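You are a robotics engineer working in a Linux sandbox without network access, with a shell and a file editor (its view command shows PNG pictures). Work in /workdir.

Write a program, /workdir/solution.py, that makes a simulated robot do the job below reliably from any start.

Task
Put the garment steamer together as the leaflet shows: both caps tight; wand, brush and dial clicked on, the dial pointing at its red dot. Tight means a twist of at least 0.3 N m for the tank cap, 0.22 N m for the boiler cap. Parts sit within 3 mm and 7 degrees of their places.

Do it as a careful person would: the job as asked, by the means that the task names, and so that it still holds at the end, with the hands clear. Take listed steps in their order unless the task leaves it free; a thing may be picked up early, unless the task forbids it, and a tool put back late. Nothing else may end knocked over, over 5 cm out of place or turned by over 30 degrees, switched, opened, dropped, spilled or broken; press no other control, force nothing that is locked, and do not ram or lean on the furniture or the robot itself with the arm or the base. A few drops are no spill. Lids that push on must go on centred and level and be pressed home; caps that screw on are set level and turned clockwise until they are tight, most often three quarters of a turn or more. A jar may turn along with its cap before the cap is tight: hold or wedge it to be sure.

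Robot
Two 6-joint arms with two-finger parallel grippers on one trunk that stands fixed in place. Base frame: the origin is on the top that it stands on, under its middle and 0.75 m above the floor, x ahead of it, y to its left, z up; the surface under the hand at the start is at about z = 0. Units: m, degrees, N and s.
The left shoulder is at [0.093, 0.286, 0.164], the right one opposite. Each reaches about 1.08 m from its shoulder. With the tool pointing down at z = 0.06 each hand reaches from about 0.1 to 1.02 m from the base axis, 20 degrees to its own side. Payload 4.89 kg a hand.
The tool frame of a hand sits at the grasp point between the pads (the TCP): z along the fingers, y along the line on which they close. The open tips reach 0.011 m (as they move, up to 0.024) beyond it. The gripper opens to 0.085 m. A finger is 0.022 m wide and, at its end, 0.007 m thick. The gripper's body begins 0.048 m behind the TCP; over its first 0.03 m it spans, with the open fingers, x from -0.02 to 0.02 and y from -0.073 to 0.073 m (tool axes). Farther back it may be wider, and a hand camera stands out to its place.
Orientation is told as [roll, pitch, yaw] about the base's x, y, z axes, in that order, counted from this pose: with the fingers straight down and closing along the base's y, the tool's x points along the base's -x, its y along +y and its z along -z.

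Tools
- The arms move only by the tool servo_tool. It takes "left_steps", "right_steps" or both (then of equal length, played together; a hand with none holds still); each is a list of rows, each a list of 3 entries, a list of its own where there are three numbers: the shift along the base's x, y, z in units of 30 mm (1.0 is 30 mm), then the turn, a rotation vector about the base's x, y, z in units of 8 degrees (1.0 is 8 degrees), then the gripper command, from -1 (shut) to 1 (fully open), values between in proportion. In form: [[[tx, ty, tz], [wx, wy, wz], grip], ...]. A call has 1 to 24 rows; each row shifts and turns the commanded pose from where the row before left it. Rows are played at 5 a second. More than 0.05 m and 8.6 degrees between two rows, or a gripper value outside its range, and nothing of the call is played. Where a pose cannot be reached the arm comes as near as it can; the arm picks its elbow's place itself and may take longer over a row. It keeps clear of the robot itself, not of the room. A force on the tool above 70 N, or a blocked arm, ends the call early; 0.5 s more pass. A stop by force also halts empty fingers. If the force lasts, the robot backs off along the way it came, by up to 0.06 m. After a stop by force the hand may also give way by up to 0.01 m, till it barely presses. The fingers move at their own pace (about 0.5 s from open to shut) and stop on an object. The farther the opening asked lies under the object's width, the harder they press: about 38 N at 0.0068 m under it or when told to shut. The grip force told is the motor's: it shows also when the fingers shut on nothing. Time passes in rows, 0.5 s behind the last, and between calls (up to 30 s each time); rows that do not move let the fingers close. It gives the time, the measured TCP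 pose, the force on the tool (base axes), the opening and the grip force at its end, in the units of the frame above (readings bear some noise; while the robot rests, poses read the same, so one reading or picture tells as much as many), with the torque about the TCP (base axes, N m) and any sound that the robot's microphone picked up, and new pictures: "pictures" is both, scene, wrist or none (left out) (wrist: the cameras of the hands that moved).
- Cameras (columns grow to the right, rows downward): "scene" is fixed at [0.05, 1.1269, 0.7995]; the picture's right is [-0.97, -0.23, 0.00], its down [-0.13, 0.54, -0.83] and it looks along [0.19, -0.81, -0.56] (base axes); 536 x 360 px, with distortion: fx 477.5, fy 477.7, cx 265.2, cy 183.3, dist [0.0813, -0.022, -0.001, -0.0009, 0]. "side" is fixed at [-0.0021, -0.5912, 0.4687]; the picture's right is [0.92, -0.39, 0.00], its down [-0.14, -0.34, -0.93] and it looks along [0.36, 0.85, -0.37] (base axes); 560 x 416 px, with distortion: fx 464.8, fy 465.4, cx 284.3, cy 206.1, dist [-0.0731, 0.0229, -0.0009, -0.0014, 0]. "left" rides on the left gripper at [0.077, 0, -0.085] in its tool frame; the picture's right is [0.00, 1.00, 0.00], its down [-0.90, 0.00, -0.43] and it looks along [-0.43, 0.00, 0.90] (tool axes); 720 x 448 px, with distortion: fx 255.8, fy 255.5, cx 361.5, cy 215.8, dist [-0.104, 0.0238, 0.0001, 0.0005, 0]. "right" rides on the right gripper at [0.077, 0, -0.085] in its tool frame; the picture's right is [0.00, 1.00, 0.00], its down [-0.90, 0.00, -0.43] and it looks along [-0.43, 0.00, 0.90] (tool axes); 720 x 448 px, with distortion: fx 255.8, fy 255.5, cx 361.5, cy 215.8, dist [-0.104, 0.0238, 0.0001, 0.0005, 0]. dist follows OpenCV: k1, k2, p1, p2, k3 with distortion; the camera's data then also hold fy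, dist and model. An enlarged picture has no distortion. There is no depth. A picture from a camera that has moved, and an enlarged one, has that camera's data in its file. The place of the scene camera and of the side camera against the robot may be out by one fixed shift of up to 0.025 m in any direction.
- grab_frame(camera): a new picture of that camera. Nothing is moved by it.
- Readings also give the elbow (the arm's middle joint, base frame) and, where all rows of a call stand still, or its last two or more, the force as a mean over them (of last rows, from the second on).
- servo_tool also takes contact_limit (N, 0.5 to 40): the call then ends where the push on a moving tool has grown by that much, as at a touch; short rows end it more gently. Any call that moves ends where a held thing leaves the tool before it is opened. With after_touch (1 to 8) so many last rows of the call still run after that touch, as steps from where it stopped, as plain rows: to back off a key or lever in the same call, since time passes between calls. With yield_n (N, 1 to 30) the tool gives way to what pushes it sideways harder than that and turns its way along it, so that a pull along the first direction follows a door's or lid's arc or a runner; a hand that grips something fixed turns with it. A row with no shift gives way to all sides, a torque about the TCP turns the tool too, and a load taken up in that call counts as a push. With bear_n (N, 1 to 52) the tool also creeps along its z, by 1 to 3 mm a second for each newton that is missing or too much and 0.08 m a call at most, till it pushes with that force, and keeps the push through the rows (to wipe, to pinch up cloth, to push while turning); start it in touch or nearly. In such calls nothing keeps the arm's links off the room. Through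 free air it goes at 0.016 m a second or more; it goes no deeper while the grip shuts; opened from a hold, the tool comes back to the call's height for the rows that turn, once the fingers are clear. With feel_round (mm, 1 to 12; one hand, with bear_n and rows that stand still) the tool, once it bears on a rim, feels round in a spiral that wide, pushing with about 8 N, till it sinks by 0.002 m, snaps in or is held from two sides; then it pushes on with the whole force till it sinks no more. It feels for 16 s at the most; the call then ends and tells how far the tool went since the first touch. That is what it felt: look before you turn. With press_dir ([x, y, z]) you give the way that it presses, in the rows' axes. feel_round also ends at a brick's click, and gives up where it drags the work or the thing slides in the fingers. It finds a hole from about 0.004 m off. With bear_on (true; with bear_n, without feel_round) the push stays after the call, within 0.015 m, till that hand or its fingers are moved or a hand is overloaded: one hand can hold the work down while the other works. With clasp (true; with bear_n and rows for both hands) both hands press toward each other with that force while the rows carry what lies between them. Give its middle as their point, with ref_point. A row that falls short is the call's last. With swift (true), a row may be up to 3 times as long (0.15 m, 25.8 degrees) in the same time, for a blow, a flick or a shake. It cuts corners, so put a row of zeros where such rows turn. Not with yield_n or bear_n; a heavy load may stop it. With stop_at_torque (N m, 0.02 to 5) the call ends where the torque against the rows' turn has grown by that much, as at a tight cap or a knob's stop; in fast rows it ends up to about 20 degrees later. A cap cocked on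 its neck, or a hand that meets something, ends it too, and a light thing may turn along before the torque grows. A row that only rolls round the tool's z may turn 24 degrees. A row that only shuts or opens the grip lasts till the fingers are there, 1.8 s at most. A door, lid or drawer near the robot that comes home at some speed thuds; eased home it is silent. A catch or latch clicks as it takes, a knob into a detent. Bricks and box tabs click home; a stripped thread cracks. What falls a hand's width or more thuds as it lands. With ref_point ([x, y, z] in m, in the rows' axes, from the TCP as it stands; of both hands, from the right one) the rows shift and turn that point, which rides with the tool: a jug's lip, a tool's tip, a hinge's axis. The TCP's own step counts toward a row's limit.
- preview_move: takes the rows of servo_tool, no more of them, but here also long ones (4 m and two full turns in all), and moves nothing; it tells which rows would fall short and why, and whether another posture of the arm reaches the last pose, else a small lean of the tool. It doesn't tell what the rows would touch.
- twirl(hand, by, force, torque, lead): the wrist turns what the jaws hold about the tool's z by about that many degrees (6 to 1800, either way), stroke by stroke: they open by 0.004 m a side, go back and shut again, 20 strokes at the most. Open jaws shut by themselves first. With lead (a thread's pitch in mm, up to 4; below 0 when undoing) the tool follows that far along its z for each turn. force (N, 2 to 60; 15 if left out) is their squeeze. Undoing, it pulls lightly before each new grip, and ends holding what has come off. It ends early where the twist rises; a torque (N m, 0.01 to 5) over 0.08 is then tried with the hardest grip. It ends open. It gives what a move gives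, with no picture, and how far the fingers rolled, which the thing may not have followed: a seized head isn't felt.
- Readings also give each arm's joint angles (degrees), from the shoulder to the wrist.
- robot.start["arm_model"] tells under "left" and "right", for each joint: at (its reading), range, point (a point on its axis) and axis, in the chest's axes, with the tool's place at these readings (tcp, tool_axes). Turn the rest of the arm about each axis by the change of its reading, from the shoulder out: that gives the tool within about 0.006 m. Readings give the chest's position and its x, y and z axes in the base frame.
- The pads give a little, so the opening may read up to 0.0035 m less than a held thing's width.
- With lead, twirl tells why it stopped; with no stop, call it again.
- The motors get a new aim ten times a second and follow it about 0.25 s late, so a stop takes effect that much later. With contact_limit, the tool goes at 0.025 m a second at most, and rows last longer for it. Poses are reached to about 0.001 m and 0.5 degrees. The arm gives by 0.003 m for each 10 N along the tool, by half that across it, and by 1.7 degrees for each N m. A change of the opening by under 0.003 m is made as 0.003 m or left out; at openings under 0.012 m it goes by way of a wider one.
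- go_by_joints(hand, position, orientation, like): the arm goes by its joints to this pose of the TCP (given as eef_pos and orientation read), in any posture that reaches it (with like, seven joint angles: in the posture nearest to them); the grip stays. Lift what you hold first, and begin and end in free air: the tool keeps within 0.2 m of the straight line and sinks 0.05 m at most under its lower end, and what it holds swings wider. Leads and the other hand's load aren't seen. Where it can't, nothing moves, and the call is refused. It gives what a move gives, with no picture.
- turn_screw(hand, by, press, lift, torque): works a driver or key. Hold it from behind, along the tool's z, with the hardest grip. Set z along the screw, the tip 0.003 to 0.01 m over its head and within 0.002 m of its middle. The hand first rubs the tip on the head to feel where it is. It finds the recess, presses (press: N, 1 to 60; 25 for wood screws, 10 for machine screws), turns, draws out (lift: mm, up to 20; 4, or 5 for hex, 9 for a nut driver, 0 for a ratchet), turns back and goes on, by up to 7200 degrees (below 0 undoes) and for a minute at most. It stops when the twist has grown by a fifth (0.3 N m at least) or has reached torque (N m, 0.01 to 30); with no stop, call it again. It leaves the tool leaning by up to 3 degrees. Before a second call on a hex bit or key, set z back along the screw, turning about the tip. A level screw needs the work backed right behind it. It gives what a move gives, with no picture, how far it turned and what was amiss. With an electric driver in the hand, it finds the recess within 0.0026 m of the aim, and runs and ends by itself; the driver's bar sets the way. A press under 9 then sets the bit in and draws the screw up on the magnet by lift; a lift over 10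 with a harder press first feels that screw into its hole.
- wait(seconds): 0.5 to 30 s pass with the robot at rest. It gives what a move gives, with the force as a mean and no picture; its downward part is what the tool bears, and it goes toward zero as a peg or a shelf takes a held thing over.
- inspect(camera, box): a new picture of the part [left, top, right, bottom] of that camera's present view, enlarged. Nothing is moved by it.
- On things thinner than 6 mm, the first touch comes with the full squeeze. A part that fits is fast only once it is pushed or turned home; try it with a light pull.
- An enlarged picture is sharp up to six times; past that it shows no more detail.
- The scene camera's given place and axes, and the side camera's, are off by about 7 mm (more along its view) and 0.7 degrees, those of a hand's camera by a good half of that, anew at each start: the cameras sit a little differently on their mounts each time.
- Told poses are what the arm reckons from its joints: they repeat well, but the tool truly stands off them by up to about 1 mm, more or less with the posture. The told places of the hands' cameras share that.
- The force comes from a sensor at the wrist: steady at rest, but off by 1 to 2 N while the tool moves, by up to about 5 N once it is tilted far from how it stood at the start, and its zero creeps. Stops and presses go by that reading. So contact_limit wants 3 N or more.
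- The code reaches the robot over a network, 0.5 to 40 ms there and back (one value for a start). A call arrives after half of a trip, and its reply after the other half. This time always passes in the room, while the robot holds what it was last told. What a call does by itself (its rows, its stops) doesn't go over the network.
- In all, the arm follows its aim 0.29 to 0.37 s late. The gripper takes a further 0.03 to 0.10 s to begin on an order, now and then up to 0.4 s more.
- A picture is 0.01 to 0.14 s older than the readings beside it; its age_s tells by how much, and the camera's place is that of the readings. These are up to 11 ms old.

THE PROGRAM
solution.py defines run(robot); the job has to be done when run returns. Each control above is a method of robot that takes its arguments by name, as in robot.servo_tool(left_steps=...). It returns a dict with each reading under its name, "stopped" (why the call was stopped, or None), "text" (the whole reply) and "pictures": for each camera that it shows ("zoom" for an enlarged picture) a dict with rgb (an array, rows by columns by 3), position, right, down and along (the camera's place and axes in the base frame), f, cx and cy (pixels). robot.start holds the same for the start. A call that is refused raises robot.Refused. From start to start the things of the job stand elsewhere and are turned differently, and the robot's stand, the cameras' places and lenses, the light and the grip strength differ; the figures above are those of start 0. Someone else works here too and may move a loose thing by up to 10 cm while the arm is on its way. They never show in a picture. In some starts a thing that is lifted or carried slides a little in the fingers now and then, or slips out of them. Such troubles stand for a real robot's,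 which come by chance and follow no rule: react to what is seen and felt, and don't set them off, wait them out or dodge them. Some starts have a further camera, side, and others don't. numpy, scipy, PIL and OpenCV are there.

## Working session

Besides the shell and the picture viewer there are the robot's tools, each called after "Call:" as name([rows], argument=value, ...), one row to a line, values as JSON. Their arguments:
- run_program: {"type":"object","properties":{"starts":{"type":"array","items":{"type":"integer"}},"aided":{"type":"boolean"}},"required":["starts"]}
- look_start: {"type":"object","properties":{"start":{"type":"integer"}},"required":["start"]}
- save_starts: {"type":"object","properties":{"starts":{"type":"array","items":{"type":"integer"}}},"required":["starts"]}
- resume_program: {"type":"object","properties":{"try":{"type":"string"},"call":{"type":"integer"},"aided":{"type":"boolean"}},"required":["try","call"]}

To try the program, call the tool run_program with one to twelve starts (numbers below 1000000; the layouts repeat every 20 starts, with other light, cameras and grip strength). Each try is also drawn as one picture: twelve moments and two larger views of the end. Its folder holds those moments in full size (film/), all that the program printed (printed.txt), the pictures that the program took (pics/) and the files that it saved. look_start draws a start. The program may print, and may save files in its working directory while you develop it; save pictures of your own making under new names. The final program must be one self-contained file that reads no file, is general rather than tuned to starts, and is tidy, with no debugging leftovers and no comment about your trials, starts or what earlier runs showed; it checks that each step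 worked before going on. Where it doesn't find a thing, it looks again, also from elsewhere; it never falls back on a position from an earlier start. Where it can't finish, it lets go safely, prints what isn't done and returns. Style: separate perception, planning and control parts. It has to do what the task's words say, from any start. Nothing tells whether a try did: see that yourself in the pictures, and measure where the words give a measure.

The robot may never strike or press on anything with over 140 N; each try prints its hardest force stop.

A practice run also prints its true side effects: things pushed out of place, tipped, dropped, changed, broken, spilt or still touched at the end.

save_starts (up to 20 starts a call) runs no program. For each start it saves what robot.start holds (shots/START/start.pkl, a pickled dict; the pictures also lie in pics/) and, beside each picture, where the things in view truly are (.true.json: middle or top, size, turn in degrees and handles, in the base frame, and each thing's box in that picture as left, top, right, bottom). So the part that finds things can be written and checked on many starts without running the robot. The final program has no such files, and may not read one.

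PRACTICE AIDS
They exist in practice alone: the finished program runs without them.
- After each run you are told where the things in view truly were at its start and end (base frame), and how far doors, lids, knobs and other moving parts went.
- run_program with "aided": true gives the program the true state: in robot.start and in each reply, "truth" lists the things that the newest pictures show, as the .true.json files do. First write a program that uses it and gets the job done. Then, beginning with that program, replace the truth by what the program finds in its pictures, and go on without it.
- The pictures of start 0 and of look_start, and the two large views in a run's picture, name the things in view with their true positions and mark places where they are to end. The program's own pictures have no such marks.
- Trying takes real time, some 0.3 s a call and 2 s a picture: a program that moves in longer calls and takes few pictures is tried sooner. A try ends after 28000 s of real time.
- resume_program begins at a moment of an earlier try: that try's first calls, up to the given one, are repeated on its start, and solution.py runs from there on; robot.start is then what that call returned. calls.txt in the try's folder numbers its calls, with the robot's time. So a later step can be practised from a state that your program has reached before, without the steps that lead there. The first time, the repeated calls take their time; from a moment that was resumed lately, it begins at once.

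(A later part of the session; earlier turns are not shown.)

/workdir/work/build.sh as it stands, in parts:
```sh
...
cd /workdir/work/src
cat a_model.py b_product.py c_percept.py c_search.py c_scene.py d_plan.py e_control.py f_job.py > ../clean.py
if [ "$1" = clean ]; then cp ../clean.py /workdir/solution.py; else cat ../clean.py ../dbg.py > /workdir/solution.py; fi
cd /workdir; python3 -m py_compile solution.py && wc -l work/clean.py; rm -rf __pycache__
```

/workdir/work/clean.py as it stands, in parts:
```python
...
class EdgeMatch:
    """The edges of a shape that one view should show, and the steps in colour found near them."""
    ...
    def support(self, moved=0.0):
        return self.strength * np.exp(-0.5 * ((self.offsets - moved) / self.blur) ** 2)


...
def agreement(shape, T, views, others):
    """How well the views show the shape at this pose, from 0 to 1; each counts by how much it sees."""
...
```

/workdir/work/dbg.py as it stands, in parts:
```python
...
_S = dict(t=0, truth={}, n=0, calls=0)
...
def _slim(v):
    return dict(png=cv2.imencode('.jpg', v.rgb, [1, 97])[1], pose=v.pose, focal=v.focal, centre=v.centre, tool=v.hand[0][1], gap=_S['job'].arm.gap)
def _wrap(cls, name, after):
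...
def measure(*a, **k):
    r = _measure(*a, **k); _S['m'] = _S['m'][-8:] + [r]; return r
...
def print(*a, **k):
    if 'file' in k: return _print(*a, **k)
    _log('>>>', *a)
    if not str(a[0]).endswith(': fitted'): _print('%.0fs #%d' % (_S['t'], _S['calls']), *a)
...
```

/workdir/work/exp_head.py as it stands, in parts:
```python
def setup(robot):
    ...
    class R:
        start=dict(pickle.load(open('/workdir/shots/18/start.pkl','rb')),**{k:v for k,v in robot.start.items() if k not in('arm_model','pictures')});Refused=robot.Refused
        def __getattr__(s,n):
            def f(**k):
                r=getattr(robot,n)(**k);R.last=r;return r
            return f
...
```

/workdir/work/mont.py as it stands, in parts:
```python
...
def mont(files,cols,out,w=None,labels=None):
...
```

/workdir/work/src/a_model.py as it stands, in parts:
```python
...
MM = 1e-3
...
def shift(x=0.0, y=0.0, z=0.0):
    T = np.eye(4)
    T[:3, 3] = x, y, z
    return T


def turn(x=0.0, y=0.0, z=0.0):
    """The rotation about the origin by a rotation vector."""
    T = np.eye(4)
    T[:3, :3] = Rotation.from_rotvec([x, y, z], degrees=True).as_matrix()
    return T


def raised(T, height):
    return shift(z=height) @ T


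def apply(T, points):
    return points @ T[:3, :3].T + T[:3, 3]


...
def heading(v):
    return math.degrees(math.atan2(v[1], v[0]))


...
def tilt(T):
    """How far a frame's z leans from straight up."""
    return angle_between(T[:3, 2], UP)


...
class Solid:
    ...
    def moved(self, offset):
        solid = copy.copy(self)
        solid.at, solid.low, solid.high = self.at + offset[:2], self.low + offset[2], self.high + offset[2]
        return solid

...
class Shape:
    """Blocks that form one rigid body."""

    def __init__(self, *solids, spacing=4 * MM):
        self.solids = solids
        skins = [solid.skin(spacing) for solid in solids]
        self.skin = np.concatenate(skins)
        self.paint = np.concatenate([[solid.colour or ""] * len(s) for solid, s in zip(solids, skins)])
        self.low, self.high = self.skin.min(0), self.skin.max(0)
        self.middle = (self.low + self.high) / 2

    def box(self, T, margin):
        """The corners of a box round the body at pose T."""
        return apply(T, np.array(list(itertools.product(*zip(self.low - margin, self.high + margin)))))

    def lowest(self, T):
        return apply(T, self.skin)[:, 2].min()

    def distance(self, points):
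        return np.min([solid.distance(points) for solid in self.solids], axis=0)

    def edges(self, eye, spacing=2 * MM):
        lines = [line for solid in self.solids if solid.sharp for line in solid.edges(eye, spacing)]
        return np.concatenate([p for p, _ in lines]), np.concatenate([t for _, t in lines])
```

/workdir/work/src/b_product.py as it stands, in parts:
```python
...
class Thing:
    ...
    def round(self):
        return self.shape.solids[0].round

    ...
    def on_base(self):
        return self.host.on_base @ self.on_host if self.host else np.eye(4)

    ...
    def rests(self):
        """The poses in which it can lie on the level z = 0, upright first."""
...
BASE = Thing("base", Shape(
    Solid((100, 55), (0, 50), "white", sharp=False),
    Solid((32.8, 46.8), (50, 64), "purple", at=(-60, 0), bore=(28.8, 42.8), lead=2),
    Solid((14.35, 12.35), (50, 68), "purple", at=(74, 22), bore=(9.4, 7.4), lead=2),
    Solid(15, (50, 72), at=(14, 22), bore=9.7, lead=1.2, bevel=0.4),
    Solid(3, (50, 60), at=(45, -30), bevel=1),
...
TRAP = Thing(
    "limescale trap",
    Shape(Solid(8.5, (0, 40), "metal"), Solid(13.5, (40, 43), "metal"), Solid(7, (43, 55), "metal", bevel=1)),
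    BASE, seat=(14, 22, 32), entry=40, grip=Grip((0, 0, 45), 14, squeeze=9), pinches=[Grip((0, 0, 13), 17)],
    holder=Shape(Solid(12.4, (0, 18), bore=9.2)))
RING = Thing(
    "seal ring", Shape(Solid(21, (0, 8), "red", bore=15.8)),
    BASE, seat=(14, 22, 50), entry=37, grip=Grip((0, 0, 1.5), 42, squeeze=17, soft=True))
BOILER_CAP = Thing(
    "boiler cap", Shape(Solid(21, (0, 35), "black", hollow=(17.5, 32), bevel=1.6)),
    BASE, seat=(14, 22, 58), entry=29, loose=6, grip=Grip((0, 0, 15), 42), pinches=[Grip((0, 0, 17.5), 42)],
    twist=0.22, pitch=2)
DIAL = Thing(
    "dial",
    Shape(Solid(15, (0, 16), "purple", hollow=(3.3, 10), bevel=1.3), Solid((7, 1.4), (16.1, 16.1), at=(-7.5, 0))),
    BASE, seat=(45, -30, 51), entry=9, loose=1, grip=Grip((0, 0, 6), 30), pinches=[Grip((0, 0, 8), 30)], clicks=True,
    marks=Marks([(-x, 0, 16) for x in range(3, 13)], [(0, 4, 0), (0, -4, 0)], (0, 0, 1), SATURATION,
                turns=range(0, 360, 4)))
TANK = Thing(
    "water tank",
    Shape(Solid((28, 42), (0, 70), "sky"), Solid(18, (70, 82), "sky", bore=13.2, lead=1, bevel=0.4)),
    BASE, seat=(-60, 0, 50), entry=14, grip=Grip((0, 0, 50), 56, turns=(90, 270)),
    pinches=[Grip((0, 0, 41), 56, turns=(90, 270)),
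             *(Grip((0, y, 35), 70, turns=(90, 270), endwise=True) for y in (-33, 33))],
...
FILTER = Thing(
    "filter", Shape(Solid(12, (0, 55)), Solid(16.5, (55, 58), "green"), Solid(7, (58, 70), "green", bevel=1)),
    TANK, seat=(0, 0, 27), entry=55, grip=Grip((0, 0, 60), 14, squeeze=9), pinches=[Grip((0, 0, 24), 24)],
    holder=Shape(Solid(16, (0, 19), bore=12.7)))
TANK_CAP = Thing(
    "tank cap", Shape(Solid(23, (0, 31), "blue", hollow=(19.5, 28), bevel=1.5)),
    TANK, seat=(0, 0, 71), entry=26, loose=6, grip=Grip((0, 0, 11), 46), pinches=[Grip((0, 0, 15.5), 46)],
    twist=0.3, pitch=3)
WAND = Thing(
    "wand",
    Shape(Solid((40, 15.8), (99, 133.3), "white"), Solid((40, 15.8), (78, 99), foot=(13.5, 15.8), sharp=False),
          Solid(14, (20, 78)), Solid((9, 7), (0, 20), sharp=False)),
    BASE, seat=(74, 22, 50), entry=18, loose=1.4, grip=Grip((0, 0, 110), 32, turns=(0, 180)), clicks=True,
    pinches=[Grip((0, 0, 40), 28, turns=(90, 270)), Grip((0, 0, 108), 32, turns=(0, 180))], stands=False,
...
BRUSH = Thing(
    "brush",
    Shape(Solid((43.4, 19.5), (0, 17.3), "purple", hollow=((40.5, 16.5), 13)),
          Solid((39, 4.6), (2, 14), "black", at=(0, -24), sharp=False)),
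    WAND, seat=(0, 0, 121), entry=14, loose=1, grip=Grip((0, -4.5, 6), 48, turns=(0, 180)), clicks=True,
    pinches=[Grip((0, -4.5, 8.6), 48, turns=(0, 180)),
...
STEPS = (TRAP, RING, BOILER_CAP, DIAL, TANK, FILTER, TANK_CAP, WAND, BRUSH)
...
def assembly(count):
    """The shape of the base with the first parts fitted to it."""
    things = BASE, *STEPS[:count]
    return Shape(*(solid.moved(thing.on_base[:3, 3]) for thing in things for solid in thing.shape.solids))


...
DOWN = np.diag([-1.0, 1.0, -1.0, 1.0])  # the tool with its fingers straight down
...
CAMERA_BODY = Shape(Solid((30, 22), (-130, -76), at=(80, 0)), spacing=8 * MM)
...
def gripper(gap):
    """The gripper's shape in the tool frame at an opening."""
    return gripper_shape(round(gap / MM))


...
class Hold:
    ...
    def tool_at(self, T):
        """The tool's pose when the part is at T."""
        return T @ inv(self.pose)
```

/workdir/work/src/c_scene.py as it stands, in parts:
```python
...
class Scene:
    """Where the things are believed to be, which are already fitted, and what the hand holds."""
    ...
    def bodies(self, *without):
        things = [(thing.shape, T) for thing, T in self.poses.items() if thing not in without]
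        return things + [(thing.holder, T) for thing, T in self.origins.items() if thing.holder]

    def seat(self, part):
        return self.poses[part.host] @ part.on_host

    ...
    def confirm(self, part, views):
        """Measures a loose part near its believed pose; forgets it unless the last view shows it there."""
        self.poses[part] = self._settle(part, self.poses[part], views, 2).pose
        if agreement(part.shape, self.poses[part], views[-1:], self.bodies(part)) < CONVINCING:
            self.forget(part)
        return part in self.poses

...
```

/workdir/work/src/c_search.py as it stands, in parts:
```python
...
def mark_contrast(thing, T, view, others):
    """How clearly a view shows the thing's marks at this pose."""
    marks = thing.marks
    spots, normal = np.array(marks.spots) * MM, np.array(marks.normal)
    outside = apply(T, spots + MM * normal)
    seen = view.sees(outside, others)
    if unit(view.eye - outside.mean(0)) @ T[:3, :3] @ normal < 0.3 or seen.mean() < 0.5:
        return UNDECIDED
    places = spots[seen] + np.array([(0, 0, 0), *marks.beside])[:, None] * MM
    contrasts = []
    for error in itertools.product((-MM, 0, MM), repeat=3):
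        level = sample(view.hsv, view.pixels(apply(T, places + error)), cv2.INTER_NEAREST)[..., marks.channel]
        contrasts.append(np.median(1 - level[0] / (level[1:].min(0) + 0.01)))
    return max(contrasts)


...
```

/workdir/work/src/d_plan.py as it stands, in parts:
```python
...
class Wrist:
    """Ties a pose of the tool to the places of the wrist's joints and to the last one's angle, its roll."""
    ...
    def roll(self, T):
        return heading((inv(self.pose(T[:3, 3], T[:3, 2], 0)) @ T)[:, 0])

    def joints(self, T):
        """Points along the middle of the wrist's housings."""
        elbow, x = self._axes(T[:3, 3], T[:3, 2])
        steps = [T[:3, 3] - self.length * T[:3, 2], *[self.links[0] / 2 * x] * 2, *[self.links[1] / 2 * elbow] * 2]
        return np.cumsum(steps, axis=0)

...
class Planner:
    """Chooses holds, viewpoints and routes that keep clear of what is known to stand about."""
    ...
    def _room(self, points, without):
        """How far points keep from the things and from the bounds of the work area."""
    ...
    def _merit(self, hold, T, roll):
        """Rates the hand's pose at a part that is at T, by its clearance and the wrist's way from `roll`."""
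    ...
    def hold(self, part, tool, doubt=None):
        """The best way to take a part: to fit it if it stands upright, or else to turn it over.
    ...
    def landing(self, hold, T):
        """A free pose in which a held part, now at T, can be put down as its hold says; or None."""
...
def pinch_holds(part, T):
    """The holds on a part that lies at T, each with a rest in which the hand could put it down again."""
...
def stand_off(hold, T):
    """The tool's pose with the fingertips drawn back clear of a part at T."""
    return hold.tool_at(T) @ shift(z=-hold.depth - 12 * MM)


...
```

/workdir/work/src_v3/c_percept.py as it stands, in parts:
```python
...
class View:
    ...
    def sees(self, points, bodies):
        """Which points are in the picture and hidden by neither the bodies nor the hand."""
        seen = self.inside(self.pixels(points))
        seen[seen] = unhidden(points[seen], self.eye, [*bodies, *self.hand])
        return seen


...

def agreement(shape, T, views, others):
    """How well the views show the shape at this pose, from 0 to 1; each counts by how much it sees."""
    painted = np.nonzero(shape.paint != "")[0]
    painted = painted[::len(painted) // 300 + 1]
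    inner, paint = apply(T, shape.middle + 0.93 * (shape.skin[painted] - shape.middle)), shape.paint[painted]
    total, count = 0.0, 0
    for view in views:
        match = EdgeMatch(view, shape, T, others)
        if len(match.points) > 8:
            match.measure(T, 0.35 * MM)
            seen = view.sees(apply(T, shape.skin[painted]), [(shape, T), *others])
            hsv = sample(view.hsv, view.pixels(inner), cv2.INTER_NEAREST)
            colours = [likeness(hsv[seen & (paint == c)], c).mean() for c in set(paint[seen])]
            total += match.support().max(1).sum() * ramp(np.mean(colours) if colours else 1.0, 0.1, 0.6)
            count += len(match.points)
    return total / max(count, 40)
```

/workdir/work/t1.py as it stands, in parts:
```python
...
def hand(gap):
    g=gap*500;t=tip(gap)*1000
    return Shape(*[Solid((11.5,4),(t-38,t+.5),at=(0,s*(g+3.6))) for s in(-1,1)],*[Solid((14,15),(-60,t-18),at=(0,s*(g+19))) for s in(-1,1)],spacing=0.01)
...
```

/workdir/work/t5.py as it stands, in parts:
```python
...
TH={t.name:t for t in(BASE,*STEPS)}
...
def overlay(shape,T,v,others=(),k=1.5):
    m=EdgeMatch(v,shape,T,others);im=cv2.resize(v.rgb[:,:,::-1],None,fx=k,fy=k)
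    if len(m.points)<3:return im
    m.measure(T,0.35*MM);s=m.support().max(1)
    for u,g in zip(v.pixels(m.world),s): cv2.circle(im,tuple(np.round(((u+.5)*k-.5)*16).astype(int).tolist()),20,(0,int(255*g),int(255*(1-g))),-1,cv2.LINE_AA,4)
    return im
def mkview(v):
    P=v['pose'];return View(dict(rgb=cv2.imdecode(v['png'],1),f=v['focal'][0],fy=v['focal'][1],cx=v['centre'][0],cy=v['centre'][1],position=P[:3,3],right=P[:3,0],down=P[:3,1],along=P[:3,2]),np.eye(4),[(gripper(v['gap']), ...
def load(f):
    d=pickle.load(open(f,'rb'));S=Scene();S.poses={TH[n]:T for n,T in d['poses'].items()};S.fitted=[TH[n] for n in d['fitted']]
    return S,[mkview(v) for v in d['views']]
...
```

```bash
cd /workdir/work; cat > t9.py <<'EOF'
import sys
sys.argv=sys.argv[:1]
exec(open('/workdir/work/t5.py').read().split("if __name__")[0])
ims=[]
for run,n in (('024_start60',72),('024_start71',53),('024_start60',59)):
    S,V=load(f'/workdir/runs/{run}/c{n:03d}.pkl');W=assembly(len(S.fitted));o=S.bodies(BASE,*S.fitted)
    ims.append(overlay(W,S.poses[BASE],V[-1],o))
    m=EdgeMatch(V[-1],W,S.poses[BASE],o);m.measure(S.poses[BASE],.35*MM);print(m.support().max(1).mean(),agreement(W,S.poses[BASE],V[-1:],o))
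S,V=load('/workdir/runs/024_start71/c026.pkl');S.confirm(DIAL,V);ims.append(overlay(DIAL.shape,S.poses[DIAL],V[-1]))
print([(a,round(float(mark_contrast(DIAL,S.poses[DIAL]@turn(z=a),V[-1],[])),2)) for a in range(0,360,8)])
mont.mont(ims,2,'/workdir/work/m.png',700)
EOF
python3 t9.py
```

```text
0.3812900767700212 0.33473921903429815
0.4686224569804727 0.4602199580863529
0.30674375607887117 0.30674375607887117
[(0, 0.03), (8, 0.02), (16, 0.03), (24, 0.03), (32, 0.02), (40, 0.03), (48, 0.02), (56, 0.01), (64, 0.01), (72, -0.0), (80, -0.0), (88, 0.01), (96, -0.0), (104, -0.0), (112, -0.0), (120, -0.0), (128, -0.01), (136, 0.0), (144, 0.02), (152, 0.03), (160, 0.05), (168, 0.05), (176, 0.05), (184, 0.03), (192, -2.32), (200, 0.72), (208, 0.97), (216, 0.98), (224, 0.99), (232, 0.96), (240, 0.9), (248, -1.45), (256, -0.08), (264, -0.06), (272, -0.04), (280, -0.03), (288, -0.02), (296, -0.01), (304, -0.0), (312, 0.01), (320, 0.03), (328, 0.04), (336, 0.06), (344, 0.04), (352, 0.04)]
```

View /workdir/work/m.png

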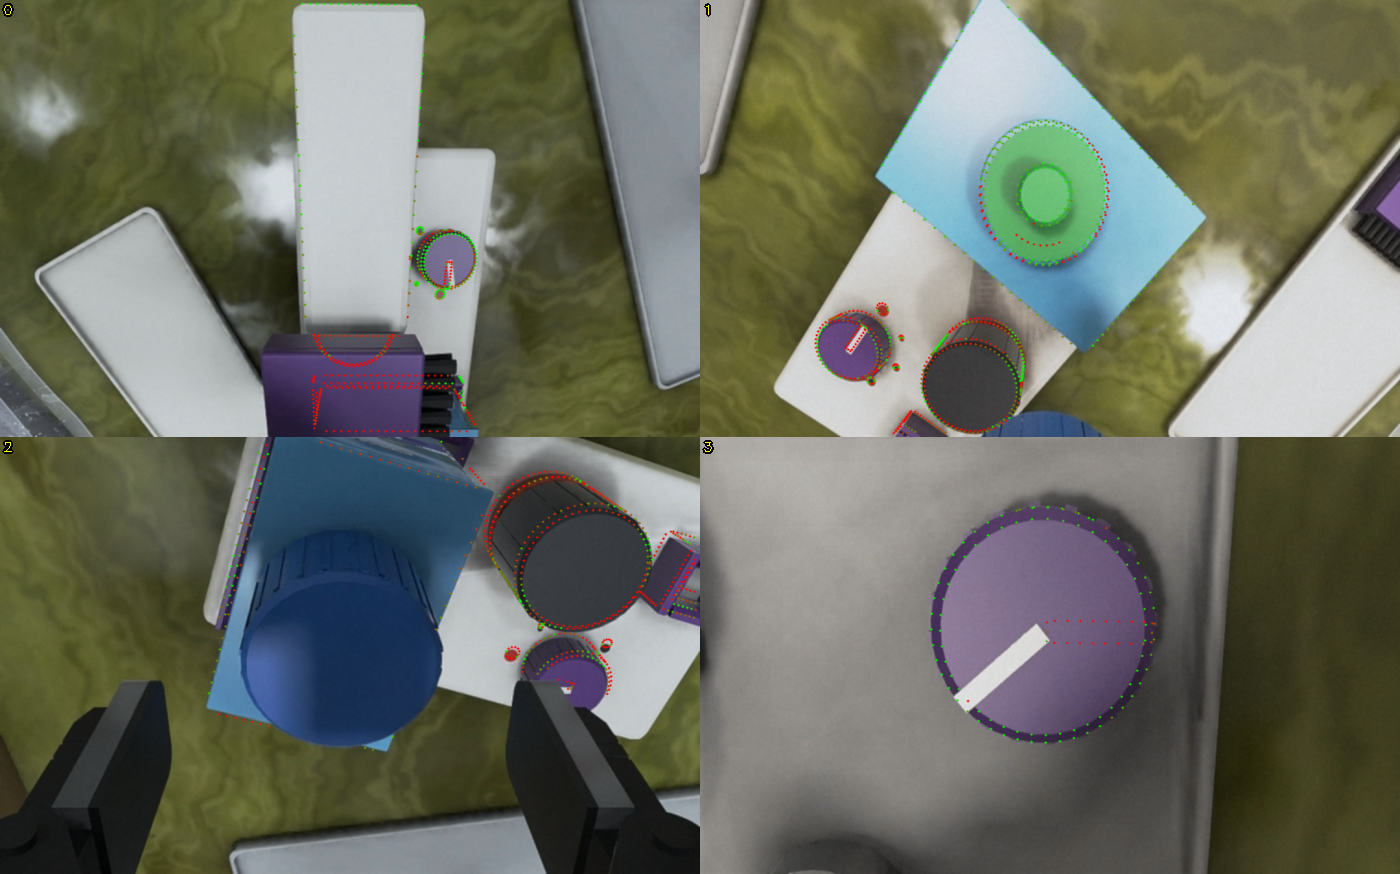

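```bash
cd /workdir/work/src; python3 - <<'EOF'
def sub(f, a, b):
    s=open(f).read(); assert s.count(a)>=1, (f,a); open(f,'w').write(s.replace(a,b))
sub('c_percept.py','''def agreement(shape, T, views, others):
    """How well the views show the shape at this pose, from 0 to 1; each counts by how much it sees."""''','''def agreement(shape, T, views, others):
    """How well the views show the shape at this pose, from 0 to 1; each counts by how much it sees."""''')
sub('c_percept.py','match.measure(T, 0.35 * MM)','match.measure(T, shape.tolerance)')
sub('a_model.py','''    """Blocks that form one rigid body."""

    def __init__(self, *solids, spacing=4 * MM):
        self.solids = solids
''','''    """Blocks that form one rigid body, whose real edges lie within `tolerance` of theirs."""

    def __init__(self, *solids, spacing=4 * MM, tolerance=0.35 * MM):
        self.solids, self.tolerance = solids, tolerance
''')
sub('b_product.py','''    things = BASE, *STEPS[:count]
    return Shape(*(solid.moved(thing.on_base[:3, 3]) for thing in things for solid in thing.shape.solids))''','''    solids = [solid.moved(thing.on_base[:3, 3]) for thing in (BASE, *STEPS[:count]) for solid in thing.shape.solids]
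    return Shape(*solids, tolerance=(0.7 if count else 0.35) * MM)''')
sub('c_search.py','''    return max(contrasts)
''','''    return max(0, *contrasts)
''')
sub('../dbg.py',"gap=_S['job'].arm.gap)","gap=_S['job'].arm.gap, held=[(next(p.name for p in STEPS if p.shape is sh), T) for sh, T in v.hand[1:]])")
sub('../t5.py',"[(gripper(v['gap']),v['tool'])])","[(gripper(v['gap']),v['tool'])]+[(TH[n].shape,T) for n,T in v.get('held',[])])")
EOF
cd ..; ./build.sh; cat > t10.py <<'EOF'
import sys
sel=sys.argv[1:];sys.argv=sys.argv[:1]
exec(open('/workdir/work/t5.py').read().split("if __name__")[0])
import pickle
start=pickle.load(open('/workdir/shots/18/start.pkl','rb'))
W=Wrist(start,'right')
ORIG={TRAP:(245,328),RING:(219,-68),BOILER_CAP:(287,-51),DIAL:(211,282),TANK:(415,300),FILTER:(330,326),TANK_CAP:(285,280),WAND:(427,-70),BRUSH:(364,-69)}
def scene_for(part):
    S=Scene();S.poses[BASE]=shift(.32,.087)@turn(z=159)
    for p in STEPS:
        T=shift(ORIG[p][0]*MM,ORIG[p][1]*MM,4*MM)@turn(z=-90)
        if STEPS.index(p)<=STEPS.index(part): S.origins[p]=T
        if STEPS.index(p)<STEPS.index(part): S.fitted.append(p);S.poses[p]=S.seat(p)
        else: S.poses[p]=T
    return S
for part in STEPS:
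    if not part.pinches or (sel and part.name not in sel): continue
    for k,rest in enumerate(part.rests):
        if k==0 or (part.round and k>2): continue
        out=[];t=time.time()
        for pos in ((.3,.21),(.47,-.0)):
          for yaw in range(0,360,90):
            S=scene_for(part);P=Planner(S,W)
            S.poses[part]=shift(*pos)@turn(z=yaw+20)@shift(*-apply(rest,part.shape.middle)[:2])@rest
            seq=''
            for i in range(5):
                try: h=P.hold(part,shift(.3,0,.2)@DOWN)
                except Trouble: seq+='X';break
                if h.rest is None: seq+='f' if h.grip is part.grip else 'F';break
                L=P.landing(h,S.poses[part]);seq+='u' if tilt(L)<1 else 's';S.poses[part]=L
            out.append(seq)
        print(part.name,k,'up',rest[2,:3].round(2),out,'%.0fs'%(time.time()-t),flush=True)
EOF
(timeout 560 python3 t10.py "limescale trap" "boiler cap" dial "water tank" > /tmp/a.txt 2>&1 & timeout 560 python3 t10.py filter "tank cap" wand brush > /tmp/b.txt 2>&1; wait); cat /tmp/a.txt /tmp/b.txt
```

```text
1615 work/clean.py
limescale trap 1 up [-0.  0. -1.] ['X', 'X', 'X', 'X', 'X', 'X', 'X', 'X'] 19s
limescale trap 2 up [-0.99  0.    0.12] ['suf', 'uf', 'ssuf', 'ssuf', 'X', 'sssss', 'X', 'X'] 32s
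boiler cap 1 up [-0.  0. -1.] ['X', 'X', 'X', 'X', 'X', 'X', 'X', 'X'] 10s
boiler cap 2 up [-1.  0.  0.] ['X', 'uf', 'X', 'ssuf', 'X', 'suf', 'X', 'sssss'] 54s
dial 1 up [-0.  0. -1.] ['sssss', 'sssss', 'sssss', 'sssss', 'X', 'X', 'X', 'X'] 122s
dial 2 up [-1.  0.  0.] ['sssss', 'suf', 'sssss', 'sssss', 'X', 'suf', 'X', 'suf'] 117s
water tank 1 up [-0.  0. -1.] ['suf', 'X', 'suf', 'X', 'X', 'X', 'X', 'X'] 12s
water tank 2 up [-1.  0.  0.] ['X', 'X', 'X', 'X', 'X', 'X', 'X', 'X'] 18s
water tank 3 up [-0.  1.  0.] ['suf', 'uf', 'suf', 'suf', 'X', 'suf', 'X', 'suf'] 52s
water tank 4 up [1. 0. 0.] ['X', 'X', 'X', 'X', 'X', 'X', 'X', 'X'] 17s
water tank 5 up [ 0. -1.  0.] ['suf', 'uf', 'suf', 'suf', 'X', 'suf', 'X', 'suf'] 54s
filter 1 up [-0.  0. -1.] ['suf', 'suf', 'suf', 'suf', 'X', 'X', 'X', 'X'] 30s
filter 2 up [-1.    0.    0.09] ['X', 'uf', 'suf', 'suf', 'X', 'suf', 'X', 'suf'] 43s
tank cap 1 up [-0.  0. -1.] ['sssss', 'sssss', 'sssss', 'sssss', 'X', 'X', 'X', 'X'] 205s
tank cap 2 up [-1.  0.  0.] ['sssss', 'uf', 'suf', 'ssuf', 'X', 'suf', 'X', 'suf'] 114s
wand 1 up [-0.  0. -1.] ['sF', 'sF', 'suf', 'sF', 'X', 'sF', 'X', 'suf'] 20s
wand 2 up [-0.96  0.    0.29] ['uf', 'uf', 'X', 'X', 'suf', 'suf', 'suf', 'suf'] 53s
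wand 3 up [-0.    1.    0.03] ['X', 'F', 'suf', 'sF', 'sF', 'sF', 'suf', 'sF'] 26s
wand 4 up [0.96 0.   0.29] ['F', 'F', 'X', 'X', 'sF', 'sF', 'sF', 'sF'] 45s
```

```bash
cd /workdir/work; cat > t11.py <<'EOF'
import sys
sys.argv=['x','none']
exec(open('/workdir/work/t10.py').read())
def why(P,hold,T):
    tool,gap=hold.tool_at(T),hold.grip.open_gap
    if abs(W.roll(tool))>168: return 'roll %.0f'%W.roll(tool)
    near=stand_off(hold,T);o=[]
    for nm,pose in (('at',tool),('near',near),('up',raised(near,.07))):
        g=apply(pose,gripper(gap).skin);c=apply(pose,CAMERA_BODY.skin);j=W.joints(pose)
        o.append('%s g%.0f c%.0f/%.0f j%.0f/%.0f'%(nm,P._room(g,hold.part)*1e3,P._room(c,hold.part)*1e3,(c[:,2].min()-.01)*1e3,(P._room(j,None)-.065)*1e3,(j[:,2].min()-.075)*1e3))
    return ' | '.join(o)
def show(part,k,pos,yaw):
    S=scene_for(part);P=Planner(S,W);rest=part.rests[k]
    T=S.poses[part]=shift(*pos)@turn(z=yaw)@shift(*-apply(rest,part.shape.middle)[:2])@rest
    H=pinch_holds(part,T);print(part.name,k,len(H))
    for h in H[:24]:
        tool=h.tool_at(T);m=P._merit(h,T,0)
        print(' rest %.0f lean %.0f az %.0f depth %.0f merit %.1f'%(tilt(h.rest),180-tilt(tool),heading(-tool[:,2]),h.depth*1e3,m),why(P,h,T), 'land',P.landing(h,T) is not None if m>-99 and tilt(h.rest)<1 else '')
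show(BOILER_CAP,2,(.3,.21),20);show(DIAL,2,(.3,.21),20);show(BOILER_CAP,1,(.3,.21),20);show(TRAP,1,(.3,.21),20);show(TANK,2,(.3,.21),20)
print(W.length,W.links,W.offset)
EOF
python3 t11.py
```

```text
boiler cap 2 16
 rest 90 lean 18 az -160 depth 37 merit -inf at g-9 c28/59 j196/163 | near g11 c55/106 j208/210 | up g65 c332/176 j208/280 land 
 rest 90 lean 9 az -160 depth 35 merit -inf at g-5 c35/79 j167/183 | near g14 c68/126 j173/230 | up g66 c314/196 j173/300 land 
 rest 90 lean 0 az -160 depth 33 merit -inf at g-1 c39/97 j136/198 | near g14 c94/142 j136/243 | up g62 c294/212 j136/313 land 
 rest 90 lean 9 az 20 depth 35 merit -inf at g-2 c53/104 j104/195 | near g19 c94/151 j98/242 | up g62 c266/221 j98/312 land 
 rest 90 lean 18 az 20 depth 37 merit -inf at g-1 c59/109 j71/186 | near g19 c91/155 j59/233 | up g59 c237/225 j59/303 land 
 rest 0 lean 36 az 20 depth 38 merit -inf at g-2 c59/110 j5/150 | near g14 c84/151 j-20/191 | up g48 c180/221 j-20/261 land 
 rest 0 lean 45 az 20 depth 38 merit -inf at g-2 c49/107 j-26/124 | near g5 c67/143 j-57/160 | up g44 c154/213 j-57/230 land 
 rest 0 lean 54 az 20 depth 37 merit -inf at g-6 c40/102 j-56/94 | near g-5 c55/131 j-90/123 | up g30 c131/201 j-90/193 land 
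 rest 0 lean 54 az 20 depth 37 merit -inf at g-6 c-14/-27 j-56/94 | near g-5 c-14/2 j-90/123 | up g30 c8/72 j-90/193 land 
 rest 0 lean 45 az 20 depth 38 merit -inf at g-2 c-14/-6 j-26/124 | near g5 c-13/30 j-57/160 | up g44 c25/100 j-57/230 land 
 rest 0 lean 36 az 20 depth 38 merit -inf at g-2 c-13/16 j5/150 | near g14 c-5/57 j-20/191 | up g48 c51/127 j-20/261 land 
 rest 90 lean 18 az 20 depth 37 merit -inf at g-1 c-4/59 j71/186 | near g19 c30/106 j59/233 | up g59 c94/176 j59/303 land 
 rest 90 lean 9 az 20 depth 35 merit -inf at g-2 c11/79 j104/195 | near g19 c50/126 j98/242 | up g62 c118/196 j98/312 land 
 rest 90 lean 0 az 110 depth 33 merit -inf at g-1 c21/97 j136/198 | near g14 c66/142 j136/243 | up g62 c144/212 j136/313 land 
 rest 90 lean 9 az -160 depth 35 merit -inf at g-5 c38/104 j167/183 | near g14 c79/151 j173/230 | up g66 c165/221 j173/300 land 
 rest 90 lean 18 az -160 depth 37 merit -inf at g-9 c49/109 j196/163 | near g11 c92/156 j208/210 | up g65 c189/226 j208/280 land 
dial 2 14
 rest 90 lean 18 az -160 depth 27 merit -inf at g-7 c27/56 j197/160 | near g9 c47/93 j206/197 | up g50 c329/163 j206/267 land 
 rest 90 lean 9 az -160 depth 28 merit -inf at g-3 c36/74 j167/179 | near g14 c57/114 j172/218 | up g52 c313/184 j172/288 land 
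 rest 90 lean 0 az -160 depth 27 merit -inf at g-0 c37/93 j136/194 | near g16 c74/132 j136/233 | up g53 c295/202 j136/303 land 
 rest 90 lean 9 az 20 depth 28 merit 2.0 at g3 c48/99 j104/191 | near g16 c81/139 j99/230 | up g54 c267/209 j99/300 land 
 rest 90 lean 18 az 20 depth 26 merit 2.5 at g3 c56/106 j70/183 | near g16 c78/142 j60/220 | up g53 c239/212 j60/290 land 
 rest 0 lean 45 az 20 depth 14 merit -inf at g-0 c48/112 j-35/129 | near g2 c64/131 j-51/148 | up g39 c160/201 j-51/218 land 
 rest 0 lean 54 az 20 depth 15 merit -inf at g-9 c40/104 j-65/96 | near g-9 c49/120 j-84/112 | up g33 c138/190 j-84/182 land 
 rest 0 lean 54 az 20 depth 15 merit -inf at g-9 c-14/-25 j-65/96 | near g-9 c-13/-9 j-84/112 | up g33 c-3/61 j-84/182 land 
 rest 0 lean 45 az 20 depth 14 merit -inf at g-1 c-14/-1 j-35/129 | near g2 c-13/18 j-51/148 | up g39 c17/88 j-51/218 land 
 rest 90 lean 18 az 20 depth 26 merit -inf at g3 c-4/56 j70/183 | near g16 c17/93 j60/220 | up g53 c96/163 j60/290 land 
 rest 90 lean 9 az 20 depth 28 merit -0.8 at g3 c10/74 j104/191 | near g16 c38/114 j99/230 | up g54 c119/184 j99/300 land 
 rest 90 lean 0 az 110 depth 27 merit -inf at g-0 c19/93 j136/194 | near g16 c56/132 j136/233 | up g53 c144/202 j136/303 land 
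 rest 90 lean 9 az -160 depth 28 merit -inf at g-3 c33/99 j167/179 | near g14 c68/139 j172/218 | up g52 c164/209 j172/288 land 
 rest 90 lean 18 az -160 depth 27 merit -inf at g-7 c47/106 j197/160 | near g9 c78/142 j206/197 | up g50 c186/212 j206/267 land 
boiler cap 1 48
 rest 90 lean 54 az -160 depth 39 merit -inf at g-22 c23/-31 j-14/26 | near g-10 c55/-1 j19/59 | up g43 c65/69 j286/129 land 
 rest 90 lean 45 az -160 depth 39 merit -inf at g-19 c21/-9 j8/66 | near g-6 c48/27 j261/105 | up g49 c71/97 j297/175 land 
 rest 90 lean 36 az -160 depth 39 merit -inf at g-15 c17/13 j248/102 | near g-0 c44/54 j271/145 | up g53 c79/124 j271/215 land 
 rest 90 lean 36 az 20 depth 39 merit -inf at g-2 c55/107 j5/147 | near g14 c80/148 j-20/188 | up g48 c180/218 j-20/258 land 
 rest 90 lean 45 az 20 depth 39 merit -inf at g-2 c46/104 j-26/121 | near g3 c64/140 j-57/157 | up g42 c153/210 j-57/227 land 
 rest 90 lean 54 az 20 depth 39 merit -inf at g-7 c39/99 j-56/91 | near g-7 c53/129 j-92/121 | up g29 c129/199 j-92/191 land 
 rest 90 lean 54 az 155 depth 39 merit -inf at g-5 c-6/-31 j193/91 | near g0 c26/-1 j205/121 | up g53 c59/69 j275/191 land 
 rest 90 lean 45 az 155 depth 39 merit -inf at g-5 c-2/-9 j234/121 | near g4 c35/27 j254/157 | up g59 c191/97 j286/227 land 
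 rest 90 lean 36 az 155 depth 39 merit -inf at g-5 c10/13 j238/147 | near g8 c45/54 j260/188 | up g61 c220/124 j260/258 land 
 rest 90 lean 36 az -25 depth 39 merit -inf at g-8 c50/107 j34/147 | near g9 c84/148 j13/188 | up g43 c181/218 j13/258 land 
 rest 90 lean 45 az -25 depth 39 merit -inf at g-9 c51/104 j11/121 | near g4 c76/140 j-16/157 | up g43 c155/210 j-16/227 land 
 rest 90 lean 54 az -25 depth 39 merit -inf at g-10 c49/99 j-12/91 | near g-2 c75/129 j-43/121 | up g35 c132/199 j-43/191 land 
 rest 90 lean 54 az 110 depth 39 merit -inf at g-1 c-1/-31 j87/91 | near g-0 c5/-1 j78/121 | up g40 c54/69 j148/191 land 
 rest 90 lean 45 az 110 depth 39 merit -inf at g6 c-2/-9 j141/121 | near g6 c26/27 j143/157 | up g48 c61/97 j172/227 land 
 rest 90 lean 36 az 110 depth 39 merit -inf at g12 c1/13 j160/147 | near g17 c37/54 j166/188 | up g48 c68/124 j166/258 land 
 rest 90 lean 36 az -70 depth 39 merit -inf at g-13 c53/107 j-11/117 | near g-0 c83/148 j113/160 | up g53 c210/218 j113/230 land 
 rest 90 lean 45 az -70 depth 39 merit -inf at g-18 c54/104 j-33/85 | near g-6 c67/140 j-1/126 | up g48 c200/210 j110/196 land 
 rest 90 lean 54 az -70 depth 39 merit -inf at g-22 c47/99 j-37/48 | near g-10 c52/129 j-6/86 | up g38 c191/199 j106/156 land 
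 rest 90 lean 54 az 65 depth 39 merit -inf roll 177 land 
 rest 90 lean 45 az 65 depth 39 merit -inf roll 176 land 
 rest 90 lean 36 az 65 depth 39 merit -inf roll 175 land 
 rest 90 lean 36 az -115 depth 39 merit -inf roll 172 land 
 rest 90 lean 45 az -115 depth 39 merit -inf roll 173 land 
 rest 90 lean 54 az -115 depth 39 merit -inf roll 174 land 
limescale trap 1 32
 rest 83 lean 54 az -160 depth 15 merit -inf at g-2 c32/2 j4/59 | near g6 c48/18 j18/76 | up g59 c66/88 j306/146 land 
 rest 83 lean 45 az -160 depth 15 merit 2.7 at g4 c29/25 j264/101 | near g9 c47/44 j280/122 | up g64 c75/114 j291/192 land 
 rest 83 lean 45 az 20 depth 15 merit -inf at g14 c74/138 j-35/155 | near g14 c160/157 j-51/175 | up g52 c160/227 j-51/245 land 
 rest 83 lean 54 az 20 depth 14 merit -inf at g3 c65/131 j-66/124 | near g7 c71/147 j-84/139 | up g37 c138/217 j-84/209 land 
 rest 83 lean 54 az 155 depth 14 merit -0.7 at g9 c10/2 j220/124 | near g17 c30/18 j227/139 | up g69 c77/88 j297/209 land 
 rest 83 lean 45 az 155 depth 15 merit 6.9 at g9 c21/25 j264/155 | near g19 c40/44 j275/175 | up g70 c211/114 j281/245 land 
 rest 83 lean 45 az -25 depth 15 merit -inf at g5 c74/138 j3/155 | near g19 c161/158 j-11/175 | up g54 c161/228 j-11/245 land 
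 rest 83 lean 54 az -25 depth 15 merit -inf at g4 c67/131 j-21/124 | near g11 c83/147 j-37/139 | up g42 c140/217 j-37/209 land 
 rest 83 lean 54 az 110 depth 14 merit -inf at g13 c-0/2 j109/124 | near g13 c18/18 j104/139 | up g57 c55/88 j174/209 land 
 rest 83 lean 45 az 110 depth 15 merit 9.5 at g20 c13/25 j166/155 | near g21 c32/44 j167/175 | up g58 c66/114 j170/245 land 
 rest 83 lean 45 az -70 depth 15 merit -inf at g4 c80/138 j-7/121 | near g9 c202/158 j110/142 | up g60 c202/228 j110/212 land 
 rest 83 lean 54 az -70 depth 14 merit -inf at g-2 c69/131 j-26/83 | near g4 c194/147 j-5/102 | up g55 c194/217 j107/172 land 
 rest 83 lean 54 az 65 depth 15 merit -inf roll 177 land 
 rest 83 lean 45 az 65 depth 15 merit -inf roll 176 land 
 rest 83 lean 45 az -115 depth 15 merit -inf roll 173 land 
 rest 83 lean 54 az -115 depth 14 merit -inf roll 174 land 
 rest 83 lean 54 az 20 depth 14 merit -inf at g3 c-13/2 j-66/124 | near g6 c-13/18 j-84/139 | up g37 c18/88 j-84/209 land 
 rest 83 lean 45 az 20 depth 15 merit -inf at g14 c-13/25 j-35/155 | near g14 c-12/44 j-51/175 | up g52 c38/114 j-51/245 land 
 rest 83 lean 45 az -160 depth 15 merit 0.2 at g4 c80/138 j264/101 | near g9 c259/158 j280/122 | up g64 c259/228 j291/192 land 
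 rest 83 lean 54 az -160 depth 15 merit -inf at g-2 c73/131 j4/59 | near g6 c283/147 j18/76 | up g59 c283/217 j306/146 land 
 rest 83 lean 54 az -25 depth 15 merit -inf at g4 c18/2 j-21/124 | near g11 c18/18 j-37/139 | up g42 c34/88 j-37/209 land 
 rest 83 lean 45 az -25 depth 15 merit -inf at g5 c18/25 j3/155 | near g19 c18/44 j-11/175 | up g54 c59/114 j-11/245 land 
 rest 83 lean 45 az 155 depth 15 merit 7.5 at g9 c86/138 j264/155 | near g19 c257/158 j275/175 | up g70 c257/228 j281/245 land 
 rest 83 lean 54 az 155 depth 14 merit 7.5 at g9 c84/131 j220/124 | near g17 c280/147 j227/139 | up g69 c280/217 j297/209 land 
water tank 2 32
 rest 90 lean 18 az 110 depth 45 merit -inf at g-19 c35/60 j147/187 | near g21 c51/115 j150/242 | up g74 c260/185 j150/312 land 
 rest 90 lean 9 az 110 depth 42 merit -inf at g-20 c36/80 j142/196 | near g21 c70/134 j143/250 | up g74 c253/204 j143/320 land 
 rest 90 lean 0 az 162 depth 40 merit -inf at g-21 c46/98 j136/199 | near g14 c246/150 j136/251 | up g66 c246/220 j136/321 land 
 rest 90 lean 9 az -70 depth 41 merit -inf at g-21 c57/105 j131/188 | near g7 c236/158 j130/240 | up g58 c236/228 j130/310 land 
 rest 90 lean 18 az -70 depth 41 merit -inf at g-21 c53/110 j126/172 | near g2 c86/161 j124/223 | up g51 c225/231 j124/293 land 
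 rest 90 lean 36 az -70 depth 40 merit -inf at g-21 c55/112 j-2/125 | near g-6 c71/154 j117/170 | up g39 c205/224 j117/240 land 
 rest 90 lean 45 az -70 depth 38 merit -inf at g-23 c44/110 j-29/95 | near g-6 c63/146 j8/136 | up g34 c196/216 j113/206 land 
 rest 90 lean 54 az -70 depth 31 merit -inf at g-24 c33/106 j-28/60 | near g-11 c48/131 j-4/92 | up g28 c190/201 j101/162 land 
 rest 90 lean 0 az 110 depth 40 merit -inf at g-21 c46/98 j136/199 | near g14 c246/150 j136/251 | up g66 c246/220 j136/321 land 
 rest 90 lean 9 az -70 depth 41 merit -inf at g-21 c57/105 j131/188 | near g7 c236/158 j130/240 | up g58 c236/228 j130/310 land 
 rest 90 lean 18 az -70 depth 41 merit -inf at g-21 c53/110 j126/172 | near g2 c86/161 j124/223 | up g51 c225/231 j124/293 land 
 rest 90 lean 36 az -70 depth 40 merit -inf at g-21 c55/112 j-2/125 | near g-6 c71/154 j117/170 | up g39 c205/224 j117/240 land 
 rest 90 lean 45 az -70 depth 38 merit -inf at g-23 c44/110 j-29/95 | near g-6 c63/146 j8/136 | up g34 c196/216 j113/206 land 
 rest 90 lean 54 az -70 depth 31 merit -inf at g-24 c33/106 j-28/60 | near g-11 c48/131 j-4/92 | up g28 c190/201 j101/162 land 
 rest 90 lean 18 az 110 depth 45 merit -inf at g-19 c35/60 j147/187 | near g21 c51/115 j150/242 | up g74 c260/185 j150/312 land 
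 rest 90 lean 9 az 110 depth 42 merit -inf at g-20 c36/80 j142/196 | near g21 c70/134 j143/250 | up g74 c253/204 j143/320 land 
 rest 90 lean 54 az 110 depth 31 merit -inf at g-9 c-3/-24 j70/98 | near g-4 c-11/2 j62/123 | up g35 c59/72 j132/193 land 
 rest 90 lean 45 az 110 depth 38 merit -inf at g-4 c6/-3 j123/127 | near g-2 c24/33 j125/163 | up g46 c77/103 j184/233 land 
 rest 90 lean 36 az 110 depth 40 merit -inf at g1 c17/18 j171/152 | near g8 c53/60 j178/194 | up g53 c87/130 j178/264 land 
 rest 90 lean 18 az 110 depth 41 merit 7.7 at g11 c36/60 j160/187 | near g23 c61/111 j163/238 | up g63 c196/181 j163/308 land 
 rest 90 lean 9 az 110 depth 41 merit 9.4 at g13 c36/80 j153/196 | near g31 c71/133 j155/249 | up g66 c232/203 j155/319 land 
 rest 90 lean 0 az 162 depth 40 merit 10.0 at g13 c46/98 j146/199 | near g30 c199/150 j146/251 | up g68 c268/220 j146/321 land 
 rest 90 lean 9 az -70 depth 42 merit 9.2 at g12 c46/105 j140/187 | near g28 c238/159 j138/241 | up g70 c258/229 j138/311 land 
 rest 90 lean 18 az -70 depth 45 merit 8.7 at g12 c53/110 j134/169 | near g23 c247/164 j131/224 | up g74 c247/234 j131/294 land 
0.24205298 (np.float64(0.0999840814368959), np.float64(-0.12704640000000003)) 0.13397544099349196
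```

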